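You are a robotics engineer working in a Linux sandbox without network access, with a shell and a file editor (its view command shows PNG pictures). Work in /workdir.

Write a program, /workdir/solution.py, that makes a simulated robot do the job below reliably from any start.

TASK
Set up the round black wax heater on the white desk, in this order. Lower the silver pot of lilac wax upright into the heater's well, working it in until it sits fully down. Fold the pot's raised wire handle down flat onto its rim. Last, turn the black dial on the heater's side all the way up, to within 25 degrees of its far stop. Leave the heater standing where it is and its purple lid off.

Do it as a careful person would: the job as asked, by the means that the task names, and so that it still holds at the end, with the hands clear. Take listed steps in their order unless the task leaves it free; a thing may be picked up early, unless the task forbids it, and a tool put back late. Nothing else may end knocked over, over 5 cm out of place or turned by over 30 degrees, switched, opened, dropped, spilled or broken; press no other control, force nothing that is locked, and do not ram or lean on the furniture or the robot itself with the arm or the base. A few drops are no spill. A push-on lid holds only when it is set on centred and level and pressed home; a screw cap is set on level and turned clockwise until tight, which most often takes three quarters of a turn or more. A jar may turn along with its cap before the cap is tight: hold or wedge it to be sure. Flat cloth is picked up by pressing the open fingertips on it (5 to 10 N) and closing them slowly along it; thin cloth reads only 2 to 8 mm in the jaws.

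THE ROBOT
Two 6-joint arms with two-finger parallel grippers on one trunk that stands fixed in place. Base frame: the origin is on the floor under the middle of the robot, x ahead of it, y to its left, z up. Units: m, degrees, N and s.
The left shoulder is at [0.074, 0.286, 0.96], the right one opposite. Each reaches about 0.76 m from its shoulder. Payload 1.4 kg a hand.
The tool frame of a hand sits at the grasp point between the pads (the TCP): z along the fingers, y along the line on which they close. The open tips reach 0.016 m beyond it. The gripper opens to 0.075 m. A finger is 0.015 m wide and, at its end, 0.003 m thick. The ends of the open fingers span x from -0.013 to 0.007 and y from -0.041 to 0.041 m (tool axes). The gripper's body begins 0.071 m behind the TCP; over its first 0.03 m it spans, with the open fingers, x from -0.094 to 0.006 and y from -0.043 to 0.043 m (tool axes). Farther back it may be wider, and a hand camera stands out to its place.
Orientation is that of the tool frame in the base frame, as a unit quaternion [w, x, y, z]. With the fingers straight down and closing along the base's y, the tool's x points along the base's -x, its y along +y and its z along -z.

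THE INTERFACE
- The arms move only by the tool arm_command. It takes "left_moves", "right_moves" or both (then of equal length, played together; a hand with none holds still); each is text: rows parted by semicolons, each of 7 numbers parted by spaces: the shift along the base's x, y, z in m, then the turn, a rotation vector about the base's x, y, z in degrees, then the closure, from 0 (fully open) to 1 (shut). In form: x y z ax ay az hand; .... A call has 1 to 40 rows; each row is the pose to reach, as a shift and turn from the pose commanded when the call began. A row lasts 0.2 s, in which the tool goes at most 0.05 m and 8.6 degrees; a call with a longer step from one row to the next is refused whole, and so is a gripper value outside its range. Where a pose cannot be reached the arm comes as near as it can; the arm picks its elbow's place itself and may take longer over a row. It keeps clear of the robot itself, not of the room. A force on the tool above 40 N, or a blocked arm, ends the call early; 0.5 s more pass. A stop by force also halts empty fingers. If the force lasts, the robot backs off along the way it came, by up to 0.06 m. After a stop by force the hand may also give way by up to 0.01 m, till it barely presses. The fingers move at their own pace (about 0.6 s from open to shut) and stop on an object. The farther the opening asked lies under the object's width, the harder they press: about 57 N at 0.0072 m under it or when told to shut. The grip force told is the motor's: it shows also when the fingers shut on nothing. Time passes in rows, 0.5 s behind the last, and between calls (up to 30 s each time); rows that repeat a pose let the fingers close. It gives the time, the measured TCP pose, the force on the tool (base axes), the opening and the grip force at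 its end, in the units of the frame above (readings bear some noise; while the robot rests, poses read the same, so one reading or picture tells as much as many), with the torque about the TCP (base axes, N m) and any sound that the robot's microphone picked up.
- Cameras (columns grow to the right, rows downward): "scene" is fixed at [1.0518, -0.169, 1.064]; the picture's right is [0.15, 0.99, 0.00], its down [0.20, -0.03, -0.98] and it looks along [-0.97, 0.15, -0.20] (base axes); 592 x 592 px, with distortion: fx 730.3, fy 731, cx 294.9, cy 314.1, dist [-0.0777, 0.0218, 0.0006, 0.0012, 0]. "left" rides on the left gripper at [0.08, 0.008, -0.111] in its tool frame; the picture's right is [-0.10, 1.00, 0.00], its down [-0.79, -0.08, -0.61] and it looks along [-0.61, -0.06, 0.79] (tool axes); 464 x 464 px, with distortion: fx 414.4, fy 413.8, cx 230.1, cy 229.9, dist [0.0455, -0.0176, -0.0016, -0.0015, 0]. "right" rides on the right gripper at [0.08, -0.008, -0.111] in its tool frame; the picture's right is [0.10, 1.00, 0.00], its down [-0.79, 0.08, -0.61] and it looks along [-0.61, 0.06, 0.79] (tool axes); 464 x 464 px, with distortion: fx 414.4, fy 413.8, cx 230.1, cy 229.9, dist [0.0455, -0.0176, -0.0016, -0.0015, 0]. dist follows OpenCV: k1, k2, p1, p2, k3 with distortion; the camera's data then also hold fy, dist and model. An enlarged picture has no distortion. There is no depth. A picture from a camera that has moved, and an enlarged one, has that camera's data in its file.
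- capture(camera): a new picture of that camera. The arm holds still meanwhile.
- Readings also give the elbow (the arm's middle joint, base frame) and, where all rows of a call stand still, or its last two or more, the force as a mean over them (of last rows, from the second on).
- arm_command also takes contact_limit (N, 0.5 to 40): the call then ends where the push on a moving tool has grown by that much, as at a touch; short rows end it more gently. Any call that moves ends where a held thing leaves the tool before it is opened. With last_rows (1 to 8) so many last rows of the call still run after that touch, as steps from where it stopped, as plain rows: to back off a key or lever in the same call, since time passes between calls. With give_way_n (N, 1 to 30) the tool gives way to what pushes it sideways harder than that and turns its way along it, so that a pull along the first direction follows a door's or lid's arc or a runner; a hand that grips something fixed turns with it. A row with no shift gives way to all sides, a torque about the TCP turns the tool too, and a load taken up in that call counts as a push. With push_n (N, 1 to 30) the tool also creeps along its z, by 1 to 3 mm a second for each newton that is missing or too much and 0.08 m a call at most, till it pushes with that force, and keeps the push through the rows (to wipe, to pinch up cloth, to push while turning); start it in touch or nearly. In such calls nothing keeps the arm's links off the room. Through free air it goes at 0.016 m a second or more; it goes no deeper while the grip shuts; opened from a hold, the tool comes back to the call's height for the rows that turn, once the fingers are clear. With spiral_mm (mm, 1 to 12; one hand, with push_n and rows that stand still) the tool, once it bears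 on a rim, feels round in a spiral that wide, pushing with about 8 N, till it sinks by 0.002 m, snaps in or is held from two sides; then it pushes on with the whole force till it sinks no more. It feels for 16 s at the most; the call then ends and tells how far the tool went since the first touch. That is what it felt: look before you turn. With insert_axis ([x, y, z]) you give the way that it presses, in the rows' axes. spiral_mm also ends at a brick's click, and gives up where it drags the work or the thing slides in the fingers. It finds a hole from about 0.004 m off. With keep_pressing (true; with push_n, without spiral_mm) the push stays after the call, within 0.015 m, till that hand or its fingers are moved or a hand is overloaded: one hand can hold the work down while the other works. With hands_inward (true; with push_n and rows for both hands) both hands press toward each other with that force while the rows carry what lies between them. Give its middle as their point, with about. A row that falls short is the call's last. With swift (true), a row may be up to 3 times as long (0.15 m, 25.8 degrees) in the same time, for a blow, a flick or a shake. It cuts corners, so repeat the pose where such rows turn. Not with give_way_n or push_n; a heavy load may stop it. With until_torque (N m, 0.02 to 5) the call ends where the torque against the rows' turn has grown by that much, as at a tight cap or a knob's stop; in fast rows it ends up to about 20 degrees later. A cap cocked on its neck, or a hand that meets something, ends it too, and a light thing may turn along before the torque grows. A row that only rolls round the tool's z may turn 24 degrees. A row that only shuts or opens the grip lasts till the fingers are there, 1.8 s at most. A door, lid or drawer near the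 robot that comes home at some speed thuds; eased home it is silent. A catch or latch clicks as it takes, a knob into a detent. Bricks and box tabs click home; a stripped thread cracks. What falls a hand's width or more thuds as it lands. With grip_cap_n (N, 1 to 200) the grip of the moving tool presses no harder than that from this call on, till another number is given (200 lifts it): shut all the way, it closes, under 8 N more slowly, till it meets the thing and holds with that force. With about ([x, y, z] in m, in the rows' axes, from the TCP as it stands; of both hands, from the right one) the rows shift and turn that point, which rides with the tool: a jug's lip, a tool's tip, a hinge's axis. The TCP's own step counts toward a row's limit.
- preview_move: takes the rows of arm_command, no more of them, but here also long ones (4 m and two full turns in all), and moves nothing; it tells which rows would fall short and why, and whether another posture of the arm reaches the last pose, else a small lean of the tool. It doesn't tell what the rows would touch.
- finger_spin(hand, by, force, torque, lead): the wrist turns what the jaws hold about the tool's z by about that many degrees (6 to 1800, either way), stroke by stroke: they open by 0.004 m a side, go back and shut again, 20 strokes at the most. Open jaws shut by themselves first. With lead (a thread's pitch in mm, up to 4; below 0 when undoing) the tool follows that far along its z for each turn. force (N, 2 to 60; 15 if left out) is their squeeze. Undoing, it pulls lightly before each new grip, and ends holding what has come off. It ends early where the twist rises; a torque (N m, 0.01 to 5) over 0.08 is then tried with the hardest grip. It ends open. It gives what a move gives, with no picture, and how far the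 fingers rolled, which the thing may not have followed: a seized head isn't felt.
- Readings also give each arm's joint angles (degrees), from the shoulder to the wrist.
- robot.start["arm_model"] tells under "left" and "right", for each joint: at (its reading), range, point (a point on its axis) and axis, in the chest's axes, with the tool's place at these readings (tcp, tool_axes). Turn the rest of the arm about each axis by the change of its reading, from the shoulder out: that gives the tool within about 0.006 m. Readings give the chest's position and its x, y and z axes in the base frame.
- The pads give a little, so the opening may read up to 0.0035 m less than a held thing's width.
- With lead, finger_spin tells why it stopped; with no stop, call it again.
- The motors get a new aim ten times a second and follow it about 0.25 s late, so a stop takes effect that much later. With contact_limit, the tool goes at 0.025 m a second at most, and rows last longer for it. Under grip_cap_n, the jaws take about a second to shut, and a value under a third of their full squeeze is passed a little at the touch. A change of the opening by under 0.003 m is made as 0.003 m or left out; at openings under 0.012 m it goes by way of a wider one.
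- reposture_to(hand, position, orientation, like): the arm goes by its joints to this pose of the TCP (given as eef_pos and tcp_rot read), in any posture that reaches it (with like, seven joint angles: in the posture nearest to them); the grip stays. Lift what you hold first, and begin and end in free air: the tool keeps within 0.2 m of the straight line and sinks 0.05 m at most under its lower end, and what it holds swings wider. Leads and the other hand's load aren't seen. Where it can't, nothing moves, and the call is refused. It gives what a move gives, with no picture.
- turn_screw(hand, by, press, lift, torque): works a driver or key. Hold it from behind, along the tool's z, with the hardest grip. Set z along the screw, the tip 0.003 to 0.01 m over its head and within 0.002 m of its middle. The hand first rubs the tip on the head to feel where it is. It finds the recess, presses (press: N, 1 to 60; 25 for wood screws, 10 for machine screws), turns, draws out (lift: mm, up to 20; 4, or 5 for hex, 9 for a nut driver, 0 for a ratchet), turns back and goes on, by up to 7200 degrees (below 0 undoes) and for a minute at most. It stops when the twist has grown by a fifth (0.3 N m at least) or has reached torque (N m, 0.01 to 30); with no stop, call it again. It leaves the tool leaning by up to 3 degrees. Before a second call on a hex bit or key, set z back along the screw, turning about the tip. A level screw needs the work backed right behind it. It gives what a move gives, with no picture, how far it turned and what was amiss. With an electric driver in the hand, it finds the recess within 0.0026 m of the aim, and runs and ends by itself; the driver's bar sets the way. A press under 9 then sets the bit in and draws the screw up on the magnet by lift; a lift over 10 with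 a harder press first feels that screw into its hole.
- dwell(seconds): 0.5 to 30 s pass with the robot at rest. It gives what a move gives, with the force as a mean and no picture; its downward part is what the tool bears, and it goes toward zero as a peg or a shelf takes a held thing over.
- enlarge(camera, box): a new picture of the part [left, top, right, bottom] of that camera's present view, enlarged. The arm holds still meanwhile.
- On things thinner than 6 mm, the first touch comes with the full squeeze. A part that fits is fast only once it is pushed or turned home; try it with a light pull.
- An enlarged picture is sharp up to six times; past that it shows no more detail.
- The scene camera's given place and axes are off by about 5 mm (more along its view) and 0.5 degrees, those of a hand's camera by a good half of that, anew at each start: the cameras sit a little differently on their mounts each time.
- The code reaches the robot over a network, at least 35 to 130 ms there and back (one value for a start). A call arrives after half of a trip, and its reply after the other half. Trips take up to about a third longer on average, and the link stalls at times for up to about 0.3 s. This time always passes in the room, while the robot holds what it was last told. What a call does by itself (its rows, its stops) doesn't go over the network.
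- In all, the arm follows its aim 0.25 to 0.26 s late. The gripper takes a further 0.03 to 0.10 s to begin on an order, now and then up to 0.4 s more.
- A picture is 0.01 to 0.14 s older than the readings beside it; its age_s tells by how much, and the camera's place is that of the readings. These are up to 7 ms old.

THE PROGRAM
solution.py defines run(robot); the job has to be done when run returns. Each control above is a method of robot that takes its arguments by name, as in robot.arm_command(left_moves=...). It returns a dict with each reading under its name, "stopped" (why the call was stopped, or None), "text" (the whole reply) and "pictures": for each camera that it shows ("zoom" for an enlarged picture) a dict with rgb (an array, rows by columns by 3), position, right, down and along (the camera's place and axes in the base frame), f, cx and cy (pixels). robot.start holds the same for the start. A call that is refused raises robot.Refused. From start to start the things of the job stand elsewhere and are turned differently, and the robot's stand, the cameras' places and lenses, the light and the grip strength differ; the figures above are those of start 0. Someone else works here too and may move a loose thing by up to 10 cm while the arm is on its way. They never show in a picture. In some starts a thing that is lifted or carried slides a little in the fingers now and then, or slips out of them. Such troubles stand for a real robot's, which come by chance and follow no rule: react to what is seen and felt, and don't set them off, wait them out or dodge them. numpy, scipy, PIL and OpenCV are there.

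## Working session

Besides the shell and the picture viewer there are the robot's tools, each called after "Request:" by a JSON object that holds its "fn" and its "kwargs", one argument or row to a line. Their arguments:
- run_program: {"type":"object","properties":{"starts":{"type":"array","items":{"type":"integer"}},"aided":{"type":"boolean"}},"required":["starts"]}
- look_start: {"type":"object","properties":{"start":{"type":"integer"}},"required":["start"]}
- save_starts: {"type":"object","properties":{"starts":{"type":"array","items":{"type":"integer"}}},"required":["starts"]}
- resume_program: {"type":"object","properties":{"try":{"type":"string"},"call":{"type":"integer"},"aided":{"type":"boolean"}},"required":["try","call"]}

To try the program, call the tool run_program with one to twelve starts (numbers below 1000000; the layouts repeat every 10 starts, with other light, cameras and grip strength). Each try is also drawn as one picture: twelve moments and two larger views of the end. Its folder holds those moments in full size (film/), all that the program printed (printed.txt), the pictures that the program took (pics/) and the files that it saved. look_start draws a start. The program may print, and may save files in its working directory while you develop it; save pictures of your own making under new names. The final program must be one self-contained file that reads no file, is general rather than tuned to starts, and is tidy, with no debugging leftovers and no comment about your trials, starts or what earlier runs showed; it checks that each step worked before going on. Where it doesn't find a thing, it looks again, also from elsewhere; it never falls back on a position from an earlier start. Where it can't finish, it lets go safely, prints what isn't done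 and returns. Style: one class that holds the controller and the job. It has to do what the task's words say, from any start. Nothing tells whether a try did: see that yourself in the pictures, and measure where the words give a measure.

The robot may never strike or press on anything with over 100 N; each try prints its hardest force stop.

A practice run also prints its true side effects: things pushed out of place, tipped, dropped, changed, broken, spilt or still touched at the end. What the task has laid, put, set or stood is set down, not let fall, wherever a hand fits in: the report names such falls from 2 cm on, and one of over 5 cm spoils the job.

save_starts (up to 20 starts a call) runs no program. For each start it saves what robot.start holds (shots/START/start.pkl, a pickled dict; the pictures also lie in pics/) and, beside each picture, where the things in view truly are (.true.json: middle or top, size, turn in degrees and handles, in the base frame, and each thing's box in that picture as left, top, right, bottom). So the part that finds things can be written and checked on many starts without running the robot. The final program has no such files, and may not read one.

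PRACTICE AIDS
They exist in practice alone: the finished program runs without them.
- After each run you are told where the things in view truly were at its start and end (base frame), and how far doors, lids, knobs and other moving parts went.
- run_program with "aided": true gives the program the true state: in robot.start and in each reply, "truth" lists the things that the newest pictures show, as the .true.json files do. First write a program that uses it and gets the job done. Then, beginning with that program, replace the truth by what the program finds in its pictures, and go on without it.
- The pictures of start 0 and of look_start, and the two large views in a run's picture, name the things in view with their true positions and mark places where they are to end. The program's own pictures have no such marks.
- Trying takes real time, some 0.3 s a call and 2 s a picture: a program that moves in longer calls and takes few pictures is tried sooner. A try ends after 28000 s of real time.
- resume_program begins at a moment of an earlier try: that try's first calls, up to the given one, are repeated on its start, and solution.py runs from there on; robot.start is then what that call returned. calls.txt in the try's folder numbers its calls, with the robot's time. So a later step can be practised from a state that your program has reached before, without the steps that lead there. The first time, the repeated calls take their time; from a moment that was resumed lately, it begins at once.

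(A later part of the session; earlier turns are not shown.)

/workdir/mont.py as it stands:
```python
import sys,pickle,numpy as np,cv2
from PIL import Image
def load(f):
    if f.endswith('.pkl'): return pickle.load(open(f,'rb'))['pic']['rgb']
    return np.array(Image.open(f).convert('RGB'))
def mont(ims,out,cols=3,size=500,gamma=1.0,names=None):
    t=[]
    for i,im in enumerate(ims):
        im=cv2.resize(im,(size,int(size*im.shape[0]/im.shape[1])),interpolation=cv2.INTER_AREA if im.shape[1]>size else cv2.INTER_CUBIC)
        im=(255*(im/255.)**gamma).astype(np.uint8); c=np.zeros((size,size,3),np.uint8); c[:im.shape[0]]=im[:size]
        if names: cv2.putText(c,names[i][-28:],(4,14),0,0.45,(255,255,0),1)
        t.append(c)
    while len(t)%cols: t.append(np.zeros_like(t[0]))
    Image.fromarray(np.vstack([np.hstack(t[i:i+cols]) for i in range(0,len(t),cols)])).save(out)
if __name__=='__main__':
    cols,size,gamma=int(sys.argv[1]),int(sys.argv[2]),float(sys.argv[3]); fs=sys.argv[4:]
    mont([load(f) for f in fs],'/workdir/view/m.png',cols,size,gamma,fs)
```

Request:
{"fn": "run_program", "kwargs": {
  "starts": [156,257,358,459,560,661,762,863,964,1065,1169,1272],
  "aided": false
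}}

```text
start 156: the program ran to its end; ended at 241 s after 164 calls; force stops 0; side effects: none; picture: runs/020_start156/film.png
truly, at the start (base frame, m): wax pot middle [0.682, -0.041, 0.773], turned 158.0 degrees; wax heater well top [0.417, 0.072, 0.764], turned -45.0 degrees; pot handle middle [0.682, -0.041, 0.846], turned to 90.0 degrees (shut 0.0, open 100.0); heater dial middle [0.455, -0.014, 0.786], turned to 0.0 degrees (shut 0.0, open 240.0); wax heater middle [0.417, 0.072, 0.783], turned -45.0 degrees; wax heater lid middle [0.255, 0.283, 0.76], turned -45.0 degrees; wax heater cord middle [0.487, 0.123, 0.747]; wax heater plug middle [0.533, 0.183, 0.76], turned -27.0 degrees; round mouse mat middle [0.564, 0.249, 0.741], turned -45.0 degrees; mouse middle [0.554, 0.306, 0.761], turned -37.0 degrees; mouse cord middle [0.541, 0.349, 0.752]; screw middle [0.312, 0.455, 0.742], turned -55.0 degrees; silver striped mouse middle [0.614, 0.256, 0.761], turned -31.0 degrees; screw middle [0.329, 0.467, 0.742], turned -50.0 degrees; screw middle [0.313, 0.469, 0.742], turned -43.0 degrees; screw middle [0.348, 0.482, 0.742], turned -25.0 degrees
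truly, at the end (base frame, m): wax pot middle [0.417, 0.069, 0.797], turned 147.0 degrees; wax heater well top [0.415, 0.071, 0.764], turned -46.0 degrees; pot handle middle [0.398, 0.038, 0.834], turned to 0.7 degrees (shut 0.0, open 100.0); heater dial middle [0.451, -0.017, 0.786], turned to 240.0 degrees (shut 0.0, open 240.0); wax heater lid middle [0.255, 0.283, 0.76], turned -45.0 degrees; screw middle [0.312, 0.455, 0.742], turned -55.0 degrees; screw middle [0.313, 0.469, 0.742], turned -43.0 degrees; screw middle [0.329, 0.467, 0.742], turned -50.0 degrees; screw middle [0.348, 0.482, 0.742], turned -25.0 degrees; mouse cord middle [0.541, 0.349, 0.752]; mouse middle [0.554, 0.306, 0.761], turned -37.0 degrees; scooter handlebar middle [0.45, -0.571, 0.791], turned to 0.1 degrees (shut 0.0, open -66.0); wax heater plug middle [0.534, 0.183, 0.76], turned -26.0 degrees; round mouse mat middle [0.564, 0.249, 0.741], turned -45.0 degrees; wax heater middle [0.415, 0.071, 0.783], turned -46.0 degrees; wax heater cord middle [0.488, 0.122, 0.747]
truly, parts that move: pot handle turns from 0 (shut) to 100 (open) degrees: 90 at the start, 0.7 to 100 on the way, 0.7 at the end; heater dial turns from 0 (shut) to 240 (open) degrees: 0 at the start, 0 to 240 on the way, 240 at the end; ctrl key slides from 0 (shut) to 3 (open) mm: -0 at the start, -0 to -0 on the way, -0 at the end; fn key slides from 0 (shut) to 3 (open) mm: -0 at the start, -0 to -0 on the way, -0 at the end; shift key slides from 0 (shut) to 3 (open) mm: -0 at the start, -0 to -0 on the way, -0 at the end; alt key slides from 0 (shut) to 3 (open) mm: -0 at the start, -0 to -0 on the way, -0 at the end; z key slides from 0 (shut) to 3 (open) mm: -0 at the start, -0 to -0 on the way, -0 at the end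; x key slides from 0 (shut) to 3 (open) mm: -0 at the start, -0 to -0 on the way, -0 at the end
Done: the pot is seated, its handle is flat and the dial is turned up.

start 257: the program ran to its end; ended at 193 s after 138 calls; force stops 0; side effects: none; picture: runs/020_start257/film.png
truly, at the start (base frame, m): wax pot middle [0.581, -0.051, 0.773], turned 25.0 degrees; wax heater well top [0.382, 0.037, 0.764], turned -45.0 degrees; pot handle middle [0.581, -0.051, 0.846], turned to 90.0 degrees (shut 0.0, open 100.0); heater dial middle [0.42, -0.049, 0.786], turned to 0.0 degrees (shut 0.0, open 240.0); wax heater middle [0.382, 0.037, 0.783], turned -45.0 degrees; wax heater lid middle [0.219, 0.248, 0.76], turned -45.0 degrees; wax heater cord middle [0.452, 0.087, 0.747]; wax heater plug middle [0.498, 0.148, 0.76], turned -27.0 degrees; mouse middle [0.519, 0.27, 0.761], turned -37.0 degrees; round mouse mat middle [0.529, 0.214, 0.741], turned -45.0 degrees; mouse cord middle [0.506, 0.314, 0.752]; silver striped mouse middle [0.578, 0.221, 0.761], turned -31.0 degrees; narrow paint brush middle [0.596, 0.363, 0.773], turned -48.0 degrees; old modem middle [0.616, 0.362, 0.754], turned -48.0 degrees; narrow paint brush middle [0.609, 0.391, 0.773], turned -50.0 degrees
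truly, at the end (base frame, m): wax pot middle [0.383, 0.038, 0.797], turned 46.0 degrees; wax heater well top [0.381, 0.036, 0.764], turned -46.0 degrees; pot handle middle [0.356, 0.064, 0.833], turned to 0.2 degrees (shut 0.0, open 100.0); heater dial middle [0.418, -0.051, 0.786], turned to 240.0 degrees (shut 0.0, open 240.0); wax heater lid middle [0.219, 0.248, 0.76], turned -45.0 degrees; lacquer tin lid middle [0.526, 0.57, 0.888], turned -51.0 degrees; lacquer tin middle [0.526, 0.57, 0.854], turned -51.0 degrees; mouse cord middle [0.506, 0.314, 0.752]; fixing kit box middle [0.325, 0.633, 0.762], turned -47.0 degrees; mouse middle [0.519, 0.27, 0.761], turned -37.0 degrees; primer tin middle [0.525, 0.569, 0.778], turned -51.0 degrees; carton flap middle [0.651, 0.491, 0.97], turned to 26.9 degrees (shut 0.0, open 170.0); fuse box cover middle [0.402, 0.704, 0.815], turned -47.0 degrees; letter middle [0.382, 0.719, 0.829], its own corners [[0.202, 0.691, 0.828], [0.348, 0.54, 0.829], [0.561, 0.746, 0.829], [0.415, 0.897, 0.828]], 100% lying open; narrow paint brush middle [0.596, 0.363, 0.773], turned -48.0 degrees; round mouse mat middle [0.529, 0.214, 0.741], turned -45.0 degrees
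truly, parts that move: pot handle turns from 0 (shut) to 100 (open) degrees: 90 at the start, 0.2 to 96.1 on the way, 0.2 at the end; heater dial turns from 0 (shut) to 240 (open) degrees: 0 at the start, 0 to 240 on the way, 240 at the end; ctrl key slides from 0 (shut) to 3 (open) mm: -0 at the start, -0 to -0 on the way, -0 at the end; fn key slides from 0 (shut) to 3 (open) mm: -0 at the start, -0 to -0 on the way, -0 at the end; alt key slides from 0 (shut) to 3 (open) mm: -0 at the start, -0 to -0 on the way, -0 at the end; shift key slides from 0 (shut) to 3 (open) mm: -0 at the start, -0 to -0 on the way, -0 at the end; z key slides from 0 (shut) to 3 (open) mm: -0 at the start, -0 to -0 on the way, -0 at the end; x key slides from 0 (shut) to 3 (open) mm: -0 at the start, -0 to -0 on the way, -0 at the end
Done: the pot is seated, its handle is flat and the dial is turned up.

start 358: the program ran to its end; ended at 197 s after 134 calls; force stops 0; side effects: none; picture: runs/020_start358/film.png
truly, at the start (base frame, m): wax pot middle [0.657, -0.153, 0.773], turned 96.0 degrees; wax heater well top [0.417, 0.001, 0.764], turned -45.0 degrees; pot handle middle [0.657, -0.153, 0.846], turned to 90.0 degrees (shut 0.0, open 100.0); heater dial middle [0.455, -0.085, 0.786], turned to 0.0 degrees (shut 0.0, open 240.0); wax heater lid middle [0.255, 0.212, 0.76], turned -45.0 degrees; wax heater middle [0.417, 0.001, 0.783], turned -45.0 degrees; wax heater cord middle [0.487, 0.052, 0.747]; wax heater plug middle [0.533, 0.113, 0.76], turned -27.0 degrees; round mouse mat middle [0.564, 0.178, 0.741], turned -45.0 degrees; mouse middle [0.554, 0.235, 0.761], turned -37.0 degrees; mouse cord middle [0.541, 0.279, 0.752]; silver striped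 mouse middle [0.614, 0.185, 0.761], turned -31.0 degrees
truly, at the end (base frame, m): wax pot middle [0.415, -0.001, 0.797], turned 43.0 degrees; wax heater well top [0.413, -0.004, 0.764], turned -48.0 degrees; pot handle middle [0.39, 0.025, 0.833], turned to 0.3 degrees (shut 0.0, open 100.0); heater dial middle [0.447, -0.092, 0.786], turned to 240.0 degrees (shut 0.0, open 240.0); wax heater lid middle [0.255, 0.212, 0.76], turned -45.0 degrees; fuse box cover middle [0.438, 0.668, 0.815], turned -47.0 degrees; mouse cord middle [0.541, 0.279, 0.752]; letter middle [0.417, 0.683, 0.829], its own corners [[0.237, 0.655, 0.828], [0.383, 0.504, 0.829], [0.597, 0.711, 0.829], [0.451, 0.862, 0.828]], 100% lying open; wax heater middle [0.413, -0.004, 0.783], turned -48.0 degrees; primer tin middle [0.561, 0.534, 0.778], turned -51.0 degrees; mouse middle [0.554, 0.235, 0.761], turned -37.0 degrees; empty fuse box middle [0.438, 0.668, 0.771], turned -47.0 degrees; round mouse mat middle [0.564, 0.178, 0.741], turned -45.0 degrees; wax heater plug middle [0.534, 0.112, 0.76], turned -26.0 degrees; scooter handlebar middle [0.45, -0.642, 0.791], turned to 0.1 degrees (shut 0.0, open -66.0); silver striped mouse middle [0.614, 0.185, 0.761], turned -31.0 degrees
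truly, parts that move: pot handle turns from 0 (shut) to 100 (open) degrees: 90 at the start, 0.3 to 90 on the way, 0.3 at the end; heater dial turns from 0 (shut) to 240 (open) degrees: 0 at the start, 0 to 240 on the way, 240 at the end; fn key slides from 0 (shut) to 3 (open) mm: -0 at the start, -0 to -0 on the way, -0 at the end; ctrl key slides from 0 (shut) to 3 (open) mm: -0 at the start, -0 to -0 on the way, -0 at the end; alt key slides from 0 (shut) to 3 (open) mm: -0 at the start, -0 to -0 on the way, -0 at the end; shift key slides from 0 (shut) to 3 (open) mm: -0 at the start, -0 to -0 on the way, -0 at the end; z key slides from 0 (shut) to 3 (open) mm: -0 at the start, -0 to -0 on the way, -0 at the end; space key slides from 0 (shut) to 3 (open) mm: -0 at the start, -0 to -0 on the way, -0 at the end
Done: the pot is seated, its handle is flat and the dial is turned up.

start 459: the program ran to its end; ended at 202 s after 140 calls; force stops 0; side effects: none; picture: runs/020_start459/film.png
truly, at the start (base frame, m): wax pot middle [0.602, -0.131, 0.773], turned 31.0 degrees; wax heater well top [0.417, 0.001, 0.764], turned -45.0 degrees; pot handle middle [0.602, -0.131, 0.846], turned to 90.0 degrees (shut 0.0, open 100.0); heater dial middle [0.455, -0.085, 0.786], turned to 0.0 degrees (shut 0.0, open 240.0); wax heater lid middle [0.255, 0.212, 0.76], turned -45.0 degrees; wax heater middle [0.417, 0.001, 0.783], turned -45.0 degrees; wax heater cord middle [0.487, 0.052, 0.747]; wax heater plug middle [0.533, 0.113, 0.76], turned -27.0 degrees; round mouse mat middle [0.564, 0.178, 0.741], turned -45.0 degrees; mouse cord middle [0.541, 0.279, 0.752]; silver striped mouse middle [0.614, 0.185, 0.761], turned -31.0 degrees
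truly, at the end (base frame, m): wax pot middle [0.416, 0.001, 0.797], turned 36.0 degrees; wax heater well top [0.414, -0.001, 0.764], turned -47.0 degrees; pot handle middle [0.394, 0.03, 0.834], turned to 1.2 degrees (shut 0.0, open 100.0); heater dial middle [0.448, -0.089, 0.786], turned to 240.0 degrees (shut 0.0, open 240.0); wax heater lid middle [0.255, 0.212, 0.76], turned -45.0 degrees; mouse cord middle [0.541, 0.279, 0.752]; wax heater middle [0.414, -0.001, 0.783], turned -47.0 degrees; mouse middle [0.554, 0.235, 0.761], turned -37.0 degrees; round mouse mat middle [0.564, 0.178, 0.741], turned -45.0 degrees; wax heater plug middle [0.534, 0.112, 0.76], turned -27.0 degrees; scooter handlebar middle [0.45, -0.642, 0.791], turned to 0.1 degrees (shut 0.0, open -66.0); silver striped mouse middle [0.614, 0.185, 0.761], turned -31.0 degrees
truly, parts that move: pot handle turns from 0 (shut) to 100 (open) degrees: 90 at the start, 1.2 to 92.9 on the way, 1.2 at the end; heater dial turns from 0 (shut) to 240 (open) degrees: 0 at the start, 0 to 240 on the way, 240 at the end; ctrl key slides from 0 (shut) to 3 (open) mm: -0 at the start, -0 to -0 on the way, -0 at the end; fn key slides from 0 (shut) to 3 (open) mm: -0 at the start, -0 to -0 on the way, -0 at the end; alt key slides from 0 (shut) to 3 (open) mm: -0 at the start, -0 to -0 on the way, -0 at the end; z key slides from 0 (shut) to 3 (open) mm: -0 at the start, -0 to -0 on the way, -0 at the end; shift key slides from 0 (shut) to 3 (open) mm: -0 at the start, -0 to -0 on the way, -0 at the end; x key slides from 0 (shut) to 3 (open) mm: -0 at the start, -0 to -0 on the way, -0 at the end
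Done: the pot is seated, its handle is flat and the dial is turned up.

start 560: the program ran to its end; ended at 232 s after 156 calls; force stops 0; side effects: none; picture: runs/020_start560/film.png
truly, at the start (base frame, m): wax pot middle [0.493, -0.115, 0.773], turned 145.0 degrees; wax heater well top [0.382, 0.037, 0.764], turned -45.0 degrees; pot handle middle [0.493, -0.115, 0.846], turned to 90.0 degrees (shut 0.0, open 100.0); heater dial middle [0.42, -0.05, 0.786], turned to 0.0 degrees (shut 0.0, open 240.0); wax heater middle [0.382, 0.037, 0.783], turned -45.0 degrees; wax heater lid middle [0.219, 0.247, 0.76], turned -45.0 degrees; wax heater cord middle [0.452, 0.087, 0.747]; wax heater plug middle [0.498, 0.148, 0.76], turned -27.0 degrees; round mouse mat middle [0.529, 0.214, 0.741], turned -45.0 degrees; mouse middle [0.519, 0.27, 0.761], turned -37.0 degrees; mouse cord middle [0.506, 0.314, 0.752]; scooter handlebar middle [0.414, -0.607, 0.791], turned to 0.1 degrees (shut 0.0, open -66.0)
truly, at the end (base frame, m): wax pot middle [0.38, 0.038, 0.797], turned -132.0 degrees; wax heater well top [0.378, 0.035, 0.764], turned -48.0 degrees; pot handle middle [0.407, 0.013, 0.834], turned to 0.9 degrees (shut 0.0, open 100.0); heater dial middle [0.413, -0.053, 0.786], turned to 240.0 degrees (shut 0.0, open 240.0); wax heater lid middle [0.219, 0.247, 0.76], turned -45.0 degrees; mouse cord middle [0.506, 0.314, 0.752]; mouse middle [0.519, 0.27, 0.761], turned -37.0 degrees; round mouse mat middle [0.529, 0.214, 0.741], turned -45.0 degrees; wax heater middle [0.378, 0.035, 0.783], turned -48.0 degrees; wax heater plug middle [0.499, 0.148, 0.76], turned -27.0 degrees; scooter handlebar middle [0.414, -0.607, 0.791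], turned to 0.1 degrees (shut 0.0, open -66.0); wax heater cord middle [0.453, 0.087, 0.747]
truly, parts that move: pot handle turns from 0 (shut) to 100 (open) degrees: 90 at the start, 0.9 to 100 on the way, 0.9 at the end; heater dial turns from 0 (shut) to 240 (open) degrees: 0 at the start, 0 to 240 on the way, 240 at the end; scooter handlebar turns from 0 (shut) to -66 (open) degrees: 0.1 at the start, 0.1 to 0.1 on the way, 0.1 at the end; space key slides from 0 (shut) to 3 (open) mm: -0 at the start, -0 to -0 on the way, -0 at the end; v key slides from 0 (shut) to 3 (open) mm: -0 at the start, -0 to -0 on the way, -0 at the end; b key slides from 0 (shut) to 3 (open) mm: -0 at the start, -0 to -0 on the way, -0 at the end; n key slides from 0 (shut) to 3 (open) mm: -0 at the start, -0 to -0 on the way, -0 at the end; carton flap turns from 0 (shut) to 170 (open) degrees: 26.9 at the start, 26.9 to 26.9 on the way, 26.9 at the end
Done: the pot is seated, its handle is flat and the dial is turned up.

start 661: the program ran to its end; ended at 215 s after 148 calls; force stops 0; side effects: none; picture: runs/020_start661/film.png
truly, at the start (base frame, m): wax pot middle [0.558, -0.177, 0.773], turned -171.0 degrees; wax heater well top [0.417, 0.001, 0.764], turned -45.0 degrees; pot handle middle [0.558, -0.177, 0.846], turned to 90.0 degrees (shut 0.0, open 100.0); heater dial middle [0.455, -0.085, 0.786], turned to 0.0 degrees (shut 0.0, open 240.0); wax heater middle [0.417, 0.001, 0.783], turned -45.0 degrees; wax heater lid middle [0.255, 0.212, 0.76], turned -45.0 degrees; wax heater cord middle [0.487, 0.052, 0.747]; wax heater plug middle [0.533, 0.113, 0.76], turned -27.0 degrees; round mouse mat middle [0.564, 0.178, 0.741],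 turned -45.0 degrees; mouse middle [0.554, 0.235, 0.761], turned -37.0 degrees; screw middle [0.299, 0.377, 0.742], turned -38.0 degrees; mouse cord middle [0.541, 0.279, 0.752]; silver striped mouse middle [0.614, 0.185, 0.761], turned -31.0 degrees
truly, at the end (base frame, m): wax pot middle [0.42, 0.003, 0.797], turned -138.0 degrees; wax heater well top [0.42, 0.002, 0.764], turned -43.0 degrees; pot handle middle [0.444, -0.024, 0.834], turned to 0.7 degrees (shut 0.0, open 100.0); heater dial middle [0.461, -0.084, 0.786], turned to 236.9 degrees (shut 0.0, open 240.0); screw middle [0.299, 0.377, 0.742], turned -38.0 degrees; wax heater lid middle [0.255, 0.212, 0.76], turned -45.0 degrees; mouse cord middle [0.541, 0.279, 0.752]; wax heater middle [0.42, 0.002, 0.783], turned -43.0 degrees; primer tin middle [0.561, 0.534, 0.778], turned -51.0 degrees; mouse middle [0.554, 0.235, 0.761], turned -37.0 degrees; round mouse mat middle [0.564, 0.178, 0.741], turned -45.0 degrees; wax heater plug middle [0.534, 0.113, 0.76], turned -26.0 degrees; scooter handlebar middle [0.45, -0.642, 0.791], turned to 0.1 degrees (shut 0.0, open -66.0); silver striped mouse middle [0.614, 0.185, 0.761], turned -31.0 degrees
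truly, parts that move: pot handle turns from 0 (shut) to 100 (open) degrees: 90 at the start, 0.7 to 100 on the way, 0.7 at the end; heater dial turns from 0 (shut) to 240 (open) degrees: 0 at the start, 0 to 236.9 on the way, 236.9 at the end; ctrl key slides from 0 (shut) to 3 (open) mm: -0 at the start, -0 to -0 on the way, -0 at the end; fn key slides from 0 (shut) to 3 (open) mm: -0 at the start, -0 to -0 on the way, -0 at the end; alt key slides from 0 (shut) to 3 (open) mm: -0 at the start, -0 to -0 on the way, -0 at the end; carton flap turns from 0 (shut) to 170 (open) degrees: 26.9 at the start, 26.9 to 26.9 on the way, 26.9 at the end; scooter handlebar turns from 0 (shut) to -66 (open) degrees: 0.1 at the start, 0.1 to 0.1 on the way, 0.1 at the end
Done: the pot is seated, its handle is flat and the dial is turned up.

start 762: the program ran to its end; ended at 213 s after 152 calls; force stops 0; side effects: none; picture: runs/020_start762/film.png
truly, at the start (base frame, m): wax pot middle [0.639, -0.113, 0.773], turned -143.0 degrees; wax heater well top [0.417, 0.072, 0.764], turned -45.0 degrees; pot handle middle [0.639, -0.113, 0.846], turned to 90.0 degrees (shut 0.0, open 100.0); heater dial middle [0.455, -0.014, 0.786], turned to 0.0 degrees (shut 0.0, open 240.0); wax heater middle [0.417, 0.072, 0.783], turned -45.0 degrees; wax heater lid middle [0.254, 0.283, 0.76], turned -45.0 degrees; wax heater cord middle [0.487, 0.123, 0.747]; wax heater plug middle [0.533, 0.184, 0.76], turned -27.0 degrees; round mouse mat middle [0.564, 0.249, 0.741], turned -45.0 degrees; mouse middle [0.554, 0.306, 0.761], turned -37.0 degrees; screw middle [0.299, 0.448, 0.742], turned -37.0 degrees; screw middle [0.312, 0.455, 0.742], turned -55.0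 degrees; silver striped mouse middle [0.614, 0.256, 0.761], turned -31.0 degrees; mouse cord middle [0.541, 0.35, 0.752]
truly, at the end (base frame, m): wax pot middle [0.416, 0.072, 0.797], turned -138.0 degrees; wax heater well top [0.415, 0.071, 0.764], turned -47.0 degrees; pot handle middle [0.441, 0.045, 0.833], turned to -0.0 degrees (shut 0.0, open 100.0); heater dial middle [0.45, -0.017, 0.786], turned to 240.0 degrees (shut 0.0, open 240.0); wax heater lid middle [0.254, 0.283, 0.76], turned -45.0 degrees; screw middle [0.299, 0.448, 0.742], turned -37.0 degrees; screw middle [0.312, 0.455, 0.742], turned -55.0 degrees; screw middle [0.329, 0.467, 0.742], turned -50.0 degrees; mouse cord middle [0.541, 0.35, 0.752]; mouse middle [0.554, 0.306, 0.761], turned -37.0 degrees; scooter handlebar middle [0.45, -0.571, 0.791], turned to 0.1 degrees (shut 0.0, open -66.0); wax heater plug middle [0.534, 0.183, 0.76], turned -27.0 degrees; round mouse mat middle [0.564, 0.249, 0.741], turned -45.0 degrees; wax heater middle [0.415, 0.071, 0.783], turned -47.0 degrees; wax heater cord middle [0.488, 0.122, 0.747]; silver striped mouse middle [0.614, 0.256, 0.761], turned -31.0 degrees
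truly, parts that move: pot handle turns from 0 (shut) to 100 (open) degrees: 90 at the start, -0 to 100 on the way, -0 at the end; heater dial turns from 0 (shut) to 240 (open) degrees: 0 at the start, 0 to 240 on the way, 240 at the end; fn key slides from 0 (shut) to 3 (open) mm: -0 at the start, -0 to -0 on the way, -0 at the end; alt key slides from 0 (shut) to 3 (open) mm: -0 at the start, -0 to -0 on the way, -0 at the end; ctrl key slides from 0 (shut) to 3 (open) mm: -0 at the start, -0 to -0 on the way, -0 at the end; space key slides from 0 (shut) to 3 (open) mm: -0 at the start, -0 to -0 on the way, -0 at the end; z key slides from 0 (shut) to 3 (open) mm: -0 at the start, -0 to -0 on the way, -0 at the end; shift key slides from 0 (shut) to 3 (open) mm: -0 at the start, -0 to -0 on the way, -0 at the end
Done: the pot is seated, its handle is flat and the dial is turned up.

start 863: the program ran to its end; ended at 230 s after 175 calls; force stops 0; side effects: none; picture: runs/020_start863/film.png
truly, at the start (base frame, m): wax pot middle [0.566, -0.146, 0.773], turned 49.0 degrees; wax heater well top [0.382, 0.037, 0.764], turned -45.0 degrees; pot handle middle [0.566, -0.146, 0.846], turned to 90.0 degrees (shut 0.0, open 100.0); heater dial middle [0.42, -0.05, 0.786], turned to 0.0 degrees (shut 0.0, open 240.0); wax heater middle [0.382, 0.037, 0.783], turned -45.0 degrees; wax heater cord middle [0.452, 0.087, 0.747]; wax heater lid middle [0.219, 0.247, 0.76], turned -45.0 degrees; wax heater plug middle [0.498, 0.148, 0.76], turned -27.0 degrees; round mouse mat middle [0.529, 0.214, 0.741], turned -45.0 degrees; mouse middle [0.519, 0.27, 0.761], turned -37.0 degrees; silver striped mouse middle [0.578, 0.221, 0.761], turned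 -31.0 degrees; mouse cord middle [0.506, 0.314, 0.752]; brake lever middle [0.151, -0.575, 1.069], turned to -0.0 degrees (shut 0.0, open 20.0)
truly, at the end (base frame, m): wax pot middle [0.379, 0.036, 0.797], turned 45.0 degrees; wax heater well top [0.378, 0.034, 0.764], turned -48.0 degrees; pot handle middle [0.353, 0.062, 0.833], turned to -0.0 degrees (shut 0.0, open 100.0); heater dial middle [0.412, -0.054, 0.786], turned to 240.0 degrees (shut 0.0, open 240.0); mouse cord middle [0.506, 0.314, 0.752]; brake lever middle [0.151, -0.575, 1.069], turned to -0.0 degrees (shut 0.0, open 20.0); fixing kit box middle [0.325, 0.633, 0.762], turned -48.0 degrees; mouse middle [0.519, 0.27, 0.761], turned -37.0 degrees; carton flap middle [0.651, 0.491, 0.97], turned to 26.9 degrees (shut 0.0, open 170.0); fuse box cover middle [0.402, 0.704, 0.815], turned -47.0 degrees; narrow paint brush middle [0.596, 0.363, 0.773], turned -48.0 degrees; letter middle [0.382, 0.718, 0.829], its own corners [[0.202, 0.691, 0.828], [0.348, 0.54, 0.829], [0.562, 0.746, 0.829], [0.416, 0.897, 0.828]], 100% lying open; round mouse mat middle [0.529, 0.214, 0.741], turned -45.0 degrees; wax heater middle [0.378, 0.034, 0.783], turned -48.0 degrees; narrow paint brush middle [0.61, 0.39, 0.773], turned -50.0 degrees; wax heater plug middle [0.499, 0.148, 0.76], turned -26.0 degrees
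truly, parts that move: pot handle turns from 0 (shut) to 100 (open) degrees: 90 at the start, 0 to 94.8 on the way, -0 at the end; heater dial turns from 0 (shut) to 240 (open) degrees: 0 at the start, 0 to 240 on the way, 240 at the end; brake lever turns from 0 (shut) to 20 (open) degrees: -0 at the start, -0 to -0 on the way, -0 at the end; ctrl key slides from 0 (shut) to 3 (open) mm: -0 at the start, -0 to -0 on the way, -0 at the end; fn key slides from 0 (shut) to 3 (open) mm: -0 at the start, -0 to -0 on the way, -0 at the end; alt key slides from 0 (shut) to 3 (open) mm: -0 at the start, -0 to -0 on the way, -0 at the end; shift key slides from 0 (shut) to 3 (open) mm: -0 at the start, -0 to -0 on the way, -0 at the end; z key slides from 0 (shut) to 3 (open) mm: -0 at the start, -0 to -0 on the way, -0 at the end
The pot slipped out of the fingers.
Done: the pot is seated, its handle is flat and the dial is turned up.

start 964: the program ran to its end; ended at 227 s after 163 calls; force stops 0; side effects: none; picture: runs/020_start964/film.png
truly, at the start (base frame, m): wax pot middle [0.665, -0.006, 0.773], turned 138.0 degrees; wax heater well top [0.382, 0.107, 0.764], turned -45.0 degrees; pot handle middle [0.665, -0.006, 0.846], turned to 90.0 degrees (shut 0.0, open 100.0); heater dial middle [0.42, 0.021, 0.786], turned to 0.0 degrees (shut 0.0, open 240.0); wax heater middle [0.382, 0.107, 0.783], turned -45.0 degrees; wax heater cord middle [0.452, 0.158, 0.747]; wax heater lid middle [0.219, 0.318, 0.76], turned -45.0 degrees; wax heater plug middle [0.498, 0.219, 0.76], turned -27.0 degrees; round mouse mat middle [0.529, 0.284, 0.741], turned -45.0 degrees; mouse middle [0.519, 0.341, 0.761], turned -37.0 degrees; silver striped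 mouse middle [0.578, 0.291, 0.761], turned -31.0 degrees; mouse cord middle [0.506, 0.385, 0.752]
truly, at the end (base frame, m): wax pot middle [0.384, 0.109, 0.797], turned 149.0 degrees; wax heater well top [0.382, 0.107, 0.764], turned -45.0 degrees; pot handle middle [0.365, 0.078, 0.833], turned to -0.0 degrees (shut 0.0, open 100.0); heater dial middle [0.419, 0.021, 0.786], turned to 236.8 degrees (shut 0.0, open 240.0); wax heater lid middle [0.219, 0.318, 0.76], turned -45.0 degrees; mouse cord middle [0.506, 0.385, 0.752]; mouse middle [0.519, 0.341, 0.761], turned -37.0 degrees; scooter handlebar middle [0.414, -0.536, 0.791], turned to 0.1 degrees (shut 0.0, open -66.0); wax heater plug middle [0.499, 0.219, 0.76], turned -27.0 degrees; round mouse mat middle [0.529, 0.284, 0.741], turned -45.0 degrees; lacquer tin lid middle [0.526, 0.64, 0.888], turned -51.0 degrees; wax heater middle [0.382, 0.107, 0.783], turned -45.0 degrees; wax heater cord middle [0.452, 0.158, 0.747]; lacquer tin middle [0.526, 0.64, 0.854], turned -51.0 degrees; silver striped mouse middle [0.578, 0.291, 0.761], turned -31.0 degrees; narrow paint brush middle [0.596, 0.433, 0.773], turned -48.0 degrees
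truly, parts that move: pot handle turns from 0 (shut) to 100 (open) degrees: 90 at the start, 0 to 100 on the way, -0 at the end; heater dial turns from 0 (shut) to 240 (open) degrees: 0 at the start, 0 to 236.8 on the way, 236.8 at the end; ctrl key slides from 0 (shut) to 3 (open) mm: -0 at the start, -0 to -0 on the way, -0 at the end; fn key slides from 0 (shut) to 3 (open) mm: -0 at the start, -0 to -0 on the way, -0 at the end; shift key slides from 0 (shut) to 3 (open) mm: -0 at the start, -0 to -0 on the way, -0 at the end; alt key slides from 0 (shut) to 3 (open) mm: -0 at the start, -0 to -0 on the way, -0 at the end; caps key slides from 0 (shut) to 3 (open) mm: -0 at the start, -0 to -0 on the way, -0 at the end; z key slides from 0 (shut) to 3 (open) mm: -0 at the start, -0 to -0 on the way, -0 at the end
Done: the pot is seated, its handle is flat and the dial is turned up.

start 1065: the program ran to its end; ended at 200 s after 135 calls; force stops 0; side effects: none; picture: runs/020_start1065/film.png
truly, at the start (base frame, m): wax pot middle [0.596, -0.04, 0.773], turned -67.0 degrees; wax heater well top [0.382, 0.107, 0.764], turned -45.0 degrees; pot handle middle [0.596, -0.04, 0.846], turned to 90.0 degrees (shut 0.0, open 100.0); heater dial middle [0.42, 0.021, 0.786], turned to 0.0 degrees (shut 0.0, open 240.0); wax heater middle [0.382, 0.107, 0.783], turned -45.0 degrees; wax heater cord middle [0.452, 0.158, 0.747]; wax heater lid middle [0.219, 0.318, 0.76], turned -45.0 degrees; wax heater plug middle [0.498, 0.219, 0.76], turned -27.0 degrees; round mouse mat middle [0.529, 0.284, 0.741], turned -45.0 degrees; mouse middle [0.519, 0.341, 0.761], turned -37.0 degrees
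truly, at the end (base frame, m): wax pot middle [0.385, 0.106, 0.797], turned -33.0 degrees; wax heater well top [0.382, 0.108, 0.764], turned -45.0 degrees; pot handle middle [0.405, 0.137, 0.833], turned to 0.5 degrees (shut 0.0, open 100.0); heater dial middle [0.421, 0.021, 0.786], turned to 233.5 degrees (shut 0.0, open 240.0); wax heater lid middle [0.219, 0.318, 0.76], turned -45.0 degrees; screw middle [0.294, 0.503, 0.742], turned -50.0 degrees; screw middle [0.296, 0.518, 0.742], turned -35.0 degrees; mouse cord middle [0.506, 0.385, 0.752]; mouse middle [0.519, 0.341, 0.761], turned -37.0 degrees; scooter handlebar middle [0.414, -0.536, 0.791], turned to 0.1 degrees (shut 0.0, open -66.0); wax heater plug middle [0.499, 0.219, 0.76], turned -27.0 degrees; round mouse mat middle [0.529, 0.284, 0.741], turned -45.0 degrees; wax heater middle [0.382, 0.108, 0.783], turned -45.0 degrees; wax heater cord middle [0.452, 0.158, 0.747]; silver striped mouse middle [0.578, 0.291, 0.761], turned -31.0 degrees; primer tin middle [0.525, 0.64, 0.778], turned -51.0 degrees
truly, parts that move: pot handle turns from 0 (shut) to 100 (open) degrees: 90 at the start, 0.5 to 90 on the way, 0.5 at the end; heater dial turns from 0 (shut) to 240 (open) degrees: 0 at the start, 0 to 233.5 on the way, 233.5 at the end; ctrl key slides from 0 (shut) to 3 (open) mm: -0 at the start, -0 to -0 on the way, -0 at the end; fn key slides from 0 (shut) to 3 (open) mm: -0 at the start, -0 to -0 on the way, -0 at the end; shift key slides from 0 (shut) to 3 (open) mm: -0 at the start, -0 to -0 on the way, -0 at the end; alt key slides from 0 (shut) to 3 (open) mm: -0 at the start, -0 to -0 on the way, -0 at the end; z key slides from 0 (shut) to 3 (open) mm: -0 at the start, -0 to -0 on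 the way, -0 at the end; x key slides from 0 (shut) to 3 (open) mm: -0 at the start, -0 to -0 on the way, -0 at the end
The pot slipped out of the fingers.
Done: the pot is seated, its handle is flat and the dial is turned up.

start 1169: the program ran to its end; ended at 194 s after 134 calls; force stops 0; side effects: none; picture: runs/020_start1169/film.png
truly, at the start (base frame, m): wax pot middle [0.602, -0.131, 0.773], turned 31.0 degrees; wax heater well top [0.417, 0.002, 0.764], turned -45.0 degrees; pot handle middle [0.602, -0.131, 0.846], turned to 90.0 degrees (shut 0.0, open 100.0); heater dial middle [0.455, -0.085, 0.786], turned to 0.0 degrees (shut 0.0, open 240.0); wax heater lid middle [0.254, 0.212, 0.76], turned -45.0 degrees; wax heater middle [0.417, 0.002, 0.783], turned -45.0 degrees; wax heater cord middle [0.487, 0.052, 0.747]; wax heater plug middle [0.533, 0.113, 0.76], turned -27.0 degrees; mouse middle [0.554, 0.235, 0.761], turned -37.0 degrees; round mouse mat middle [0.564, 0.178, 0.741], turned -45.0 degrees; mouse cord middle [0.541, 0.279, 0.752]; silver striped mouse middle [0.614, 0.186, 0.761], turned -31.0 degrees
truly, at the end (base frame, m): wax pot middle [0.417, 0.002, 0.797], turned 38.0 degrees; wax heater well top [0.415, 0.0, 0.764], turned -47.0 degrees; pot handle middle [0.394, 0.031, 0.834], turned to 0.6 degrees (shut 0.0, open 100.0); heater dial middle [0.451, -0.088, 0.786], turned to 239.3 degrees (shut 0.0, open 240.0); wax heater lid middle [0.254, 0.212, 0.76], turned -45.0 degrees; fuse box cover middle [0.437, 0.668, 0.815], turned -47.0 degrees; letter middle [0.417, 0.683, 0.829], its own corners [[0.237, 0.656, 0.828], [0.383, 0.505, 0.829], [0.597, 0.711, 0.829], [0.451, 0.862, 0.828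]], 100% lying open; mouse cord middle [0.541, 0.279, 0.752]; wax heater middle [0.415, 0.0, 0.783], turned -47.0 degrees; mouse middle [0.554, 0.235, 0.761], turned -37.0 degrees; round mouse mat middle [0.564, 0.178, 0.741], turned -45.0 degrees; wax heater plug middle [0.534, 0.113, 0.76], turned -27.0 degrees; scooter handlebar middle [0.45, -0.642, 0.791], turned to 0.1 degrees (shut 0.0, open -66.0); silver striped mouse middle [0.614, 0.186, 0.761], turned -31.0 degrees
truly, parts that move: pot handle turns from 0 (shut) to 100 (open) degrees: 90 at the start, 0.6 to 95.3 on the way, 0.6 at the end; heater dial turns from 0 (shut) to 240 (open) degrees: 0 at the start, 0 to 239.3 on the way, 239.3 at the end; ctrl key slides from 0 (shut) to 3 (open) mm: -0 at the start, -0 to -0 on the way, -0 at the end; fn key slides from 0 (shut) to 3 (open) mm: -0 at the start, -0 to -0 on the way, -0 at the end; alt key slides from 0 (shut) to 3 (open) mm: -0 at the start, -0 to -0 on the way, -0 at the end; shift key slides from 0 (shut) to 3 (open) mm: -0 at the start, -0 to -0 on the way, -0 at the end; z key slides from 0 (shut) to 3 (open) mm: -0 at the start, -0 to -0 on the way, -0 at the end; x key slides from 0 (shut) to 3 (open) mm: -0 at the start, -0 to -0 on the way, -0 at the end
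Done: the pot is seated, its handle is flat and the dial is turned up.

start 1272: the program ran to its end; ended at 225 s after 159 calls; force stops 0; side effects: none; picture: runs/020_start1272/film.png
truly, at the start (base frame, m): wax pot middle [0.639, -0.113, 0.773], turned -143.0 degrees; wax heater well top [0.417, 0.072, 0.764], turned -45.0 degrees; pot handle middle [0.639, -0.113, 0.846], turned to 90.0 degrees (shut 0.0, open 100.0); heater dial middle [0.455, -0.014, 0.786], turned to 0.0 degrees (shut 0.0, open 240.0); wax heater middle [0.417, 0.072, 0.783], turned -45.0 degrees; wax heater lid middle [0.255, 0.283, 0.76], turned -45.0 degrees; wax heater cord middle [0.487, 0.123, 0.747]; wax heater plug middle [0.533, 0.183, 0.76], turned -27.0 degrees; round mouse mat middle [0.564, 0.249, 0.741], turned -45.0 degrees; mouse middle [0.554, 0.306, 0.761], turned -37.0 degrees; silver striped mouse middle [0.614, 0.256, 0.761], turned -31.0 degrees; mouse cord middle [0.541, 0.349, 0.752]
truly, at the end (base frame, m): wax pot middle [0.418, 0.072, 0.797], turned -137.0 degrees; wax heater well top [0.416, 0.071, 0.764], turned -46.0 degrees; pot handle middle [0.443, 0.045, 0.833], turned to -0.0 degrees (shut 0.0, open 100.0); heater dial middle [0.452, -0.017, 0.786], turned to 240.0 degrees (shut 0.0, open 240.0); wax heater lid middle [0.255, 0.283, 0.76], turned -45.0 degrees; screw middle [0.348, 0.482, 0.742], turned -25.0 degrees; mouse cord middle [0.541, 0.349, 0.752]; mouse middle [0.554, 0.306, 0.761], turned -37.0 degrees; scooter handlebar middle [0.45, -0.571, 0.791], turned to 0.1 degrees (shut 0.0, open -66.0); wax heater plug middle [0.534, 0.183, 0.76], turned -27.0 degrees; round mouse mat middle [0.564, 0.249,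 0.741], turned -45.0 degrees; wax heater middle [0.416, 0.071, 0.783], turned -46.0 degrees; wax heater cord middle [0.488, 0.122, 0.747]; silver striped mouse middle [0.614, 0.256, 0.761], turned -31.0 degrees
truly, parts that move: pot handle turns from 0 (shut) to 100 (open) degrees: 90 at the start, -0 to 100 on the way, -0 at the end; heater dial turns from 0 (shut) to 240 (open) degrees: 0 at the start, 0 to 240 on the way, 240 at the end; space key slides from 0 (shut) to 3 (open) mm: -0 at the start, -0 to -0 on the way, -0 at the end; ctrl key slides from 0 (shut) to 3 (open) mm: -0 at the start, -0 to -0 on the way, -0 at the end; fn key slides from 0 (shut) to 3 (open) mm: -0 at the start, -0 to -0 on the way, -0 at the end; alt key slides from 0 (shut) to 3 (open) mm: -0 at the start, -0 to -0 on the way, -0 at the end; z key slides from 0 (shut) to 3 (open) mm: -0 at the start, -0 to -0 on the way, -0 at the end; shift key slides from 0 (shut) to 3 (open) mm: -0 at the start, -0 to -0 on the way, -0 at the end
The fingers missed the pot's handle.
Done: the pot is seated, its handle is flat and the dial is turned up.
```

View /workdir/runs/020_start1065/film.png

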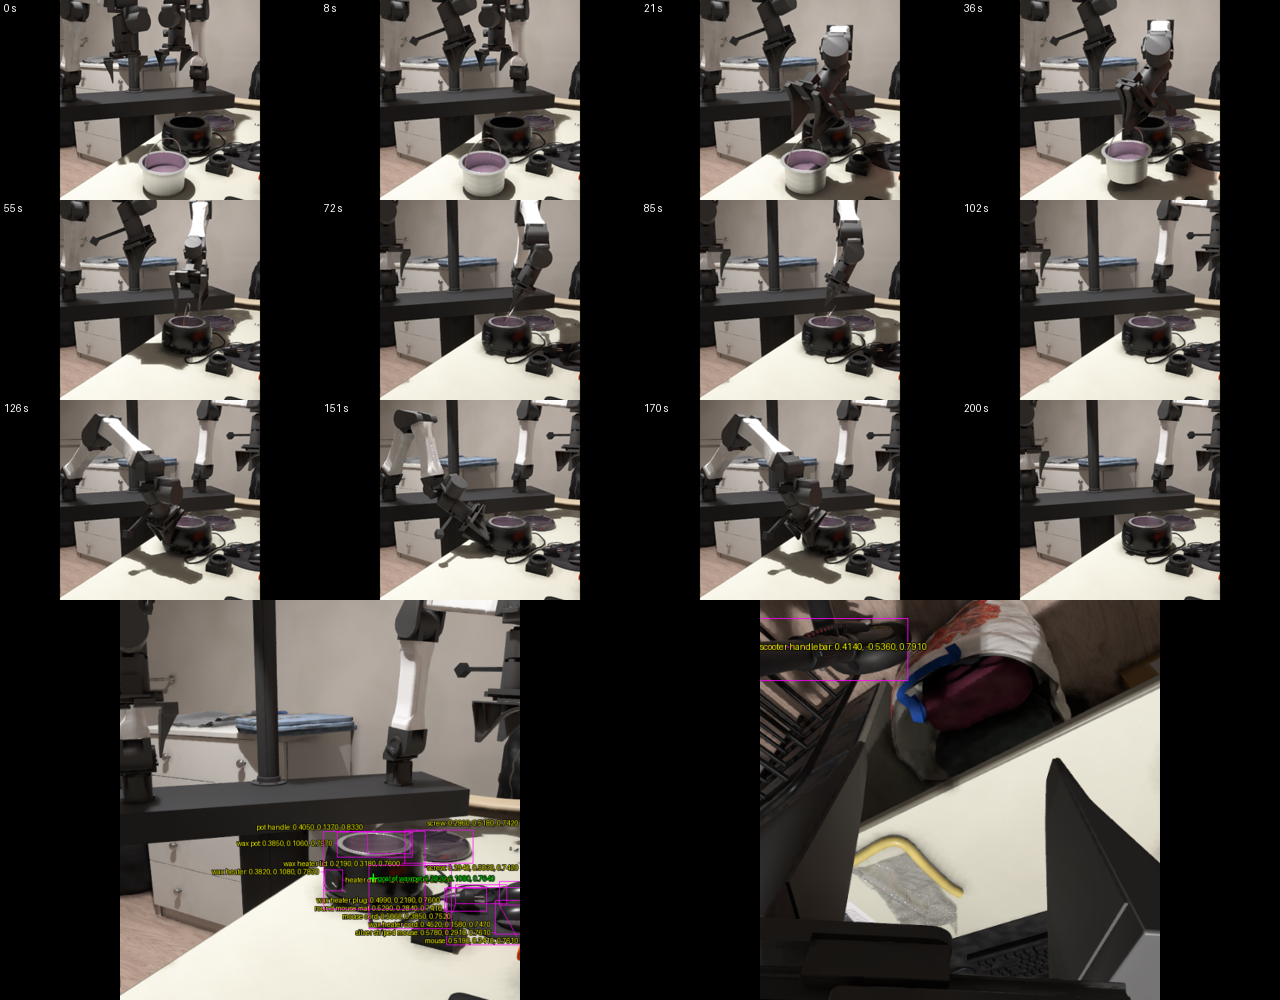

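```bash
cd /workdir && for s in 1065 863 1272; do echo == $s; head -48 runs/020_start$s/calls.txt | awk '{printf "%s:%s:%s ", $1,$2,substr($4,1,3)}'; echo; ls runs/020_start$s/pics | grep png | head -24 | tr '\n' ' '; echo; ls runs/020_start$s/film | tr '\n' ' '; echo; done
```

```text
== 1065
1:0.1:cap 2:0.7:enl 3:1.1:cap 4:1.6:cap 5:2.1:enl 6:2.5:cap 7:3.1:enl 8:7.8:arm 9:11.4:arm 10:11.4:enl 11:14.9:arm 12:15.9:arm 13:17.6:arm 14:17.7:enl 15:19.9:arm 16:21.4:arm 17:23.0:arm 18:23.0:enl 19:23.3:cap 20:23.9:enl 21:25.8:arm 22:27.3:arm 23:27.4:enl 24:30.6:arm 25:31.5:arm 26:33.0:arm 27:33.1:enl 28:34.7:arm 29:35.8:arm 30:38.4:arm 31:39.3:arm 32:43.2:arm 33:44.2:arm 34:44.2:enl 35:46.5:arm 36:46.5:enl 37:48.1:arm 38:48.2:enl 39:49.8:arm 40:49.8:enl 41:53.2:arm 42:53.2:enl 43:55.1:arm 44:56.6:arm 45:56.6:enl 46:60.5:arm 47:61.8:arm 48:61.8:enl 
000_left.png 000_right.png 000_scene.png 001_scene.png 002_zoom.png 003_right.png 004_left.png 005_zoom.png 006_scene.png 007_zoom.png 011_zoom.png 016_zoom.png 021_zoom.png 022_scene.png 023_zoom.png 026_zoom.png 031_zoom.png 040_zoom.png 042_zoom.png 044_zoom.png 047_zoom.png 049_zoom.png 053_zoom.png 057_zoom.png 
00_0s.png 01_8s.png 02_21s.png 03_36s.png 04_55s.png 05_72s.png 06_85s.png 07_102s.png 08_126s.png 09_151s.png 10_170s.png 11_200s.png 
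== 863
1:0.1:cap 2:0.6:enl 3:1.0:cap 4:1.7:cap 5:2.3:enl 6:6.2:arm 7:9.4:arm 8:9.4:enl 9:12.5:arm 10:13.4:arm 11:14.4:arm 12:16.0:arm 13:16.1:enl 14:18.1:arm 15:19.7:arm 16:21.2:arm 17:21.3:enl 18:21.6:enl 19:21.9:cap 20:22.6:cap 21:23.2:enl 22:23.8:cap 23:24.5:enl 24:26.2:arm 25:28.0:arm 26:28.0:enl 27:31.2:arm 28:32.1:arm 29:33.7:arm 30:33.8:enl 31:35.4:arm 32:36.5:arm 33:38.9:arm 34:42.8:arm 35:42.9:enl 36:43.4:enl 37:45.3:arm 38:45.4:enl 39:45.7:enl 40:47.6:arm 41:47.6:enl 42:47.9:enl 43:49.3:arm 44:49.4:enl 45:49.7:enl 46:51.4:arm 47:51.4:enl 48:51.7:enl 
000_left.png 000_right.png 000_scene.png 001_scene.png 002_zoom.png 003_scene.png 004_right.png 005_zoom.png 009_zoom.png 015_zoom.png 020_zoom.png 021_zoom.png 022_scene.png 023_right.png 024_zoom.png 025_left.png 026_zoom.png 030_zoom.png 035_zoom.png 041_zoom.png 042_zoom.png 045_zoom.png 046_zoom.png 048_zoom.png 
00_0s.png 01_6s.png 02_22s.png 03_39s.png 04_57s.png 05_74s.png 06_97s.png 07_116s.png 08_140s.png 09_165s.png 10_197s.png 11_230s.png 
== 1272
1:0.1:cap 2:0.6:enl 3:0.9:cap 4:1.6:enl 5:5.5:arm 6:8.9:arm 7:8.9:enl 8:12.0:arm 9:12.9:arm 10:13.9:arm 11:15.7:arm 12:17.6:arm 13:19.2:arm 14:19.2:enl 15:19.6:cap 16:20.1:enl 17:22.0:arm 18:23.4:arm 19:23.4:enl 20:27.1:arm 21:28.0:arm 22:29.6:arm 23:29.7:enl 24:31.3:arm 25:32.4:arm 26:33.4:arm 27:36.7:arm 28:40.7:arm 29:40.7:enl 30:41.3:enl 31:43.7:arm 32:43.7:enl 33:44.0:enl 34:45.6:arm 35:45.6:enl 36:45.9:enl 37:47.5:arm 38:47.5:enl 39:47.8:enl 40:49.4:arm 41:49.5:enl 42:49.7:enl 43:53.1:arm 44:53.1:enl 45:53.4:enl 46:55.3:arm 47:56.6:arm 48:56.7:enl 
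000_left.png 000_right.png 000_scene.png 001_scene.png 002_zoom.png 003_scene.png 004_zoom.png 008_zoom.png 017_zoom.png 018_scene.png 019_zoom.png 022_zoom.png 027_zoom.png 035_zoom.png 036_zoom.png 038_zoom.png 039_zoom.png 041_zoom.png 042_zoom.png 045_zoom.png 046_zoom.png 048_zoom.png 049_zoom.png 052_zoom.png 
00_0s.png 01_9s.png 02_20s.png 03_41s.png 04_61s.png 05_80s.png 06_93s.png 07_116s.png 08_139s.png 09_167s.png 10_196s.png 11_225s.png 
```

```bash
cd /workdir && python3 mont.py 3 400 0.9 runs/020_start1272/pics/001_scene.png runs/020_start863/pics/001_scene.png runs/020_start1065/pics/001_scene.png runs/020_start1272/pics/018_scene.png runs/020_start863/pics/022_scene.png runs/020_start1065/pics/022_scene.png; cmp solution.py runs/020_start1272/solution.py && echo same
```

```text
same
```

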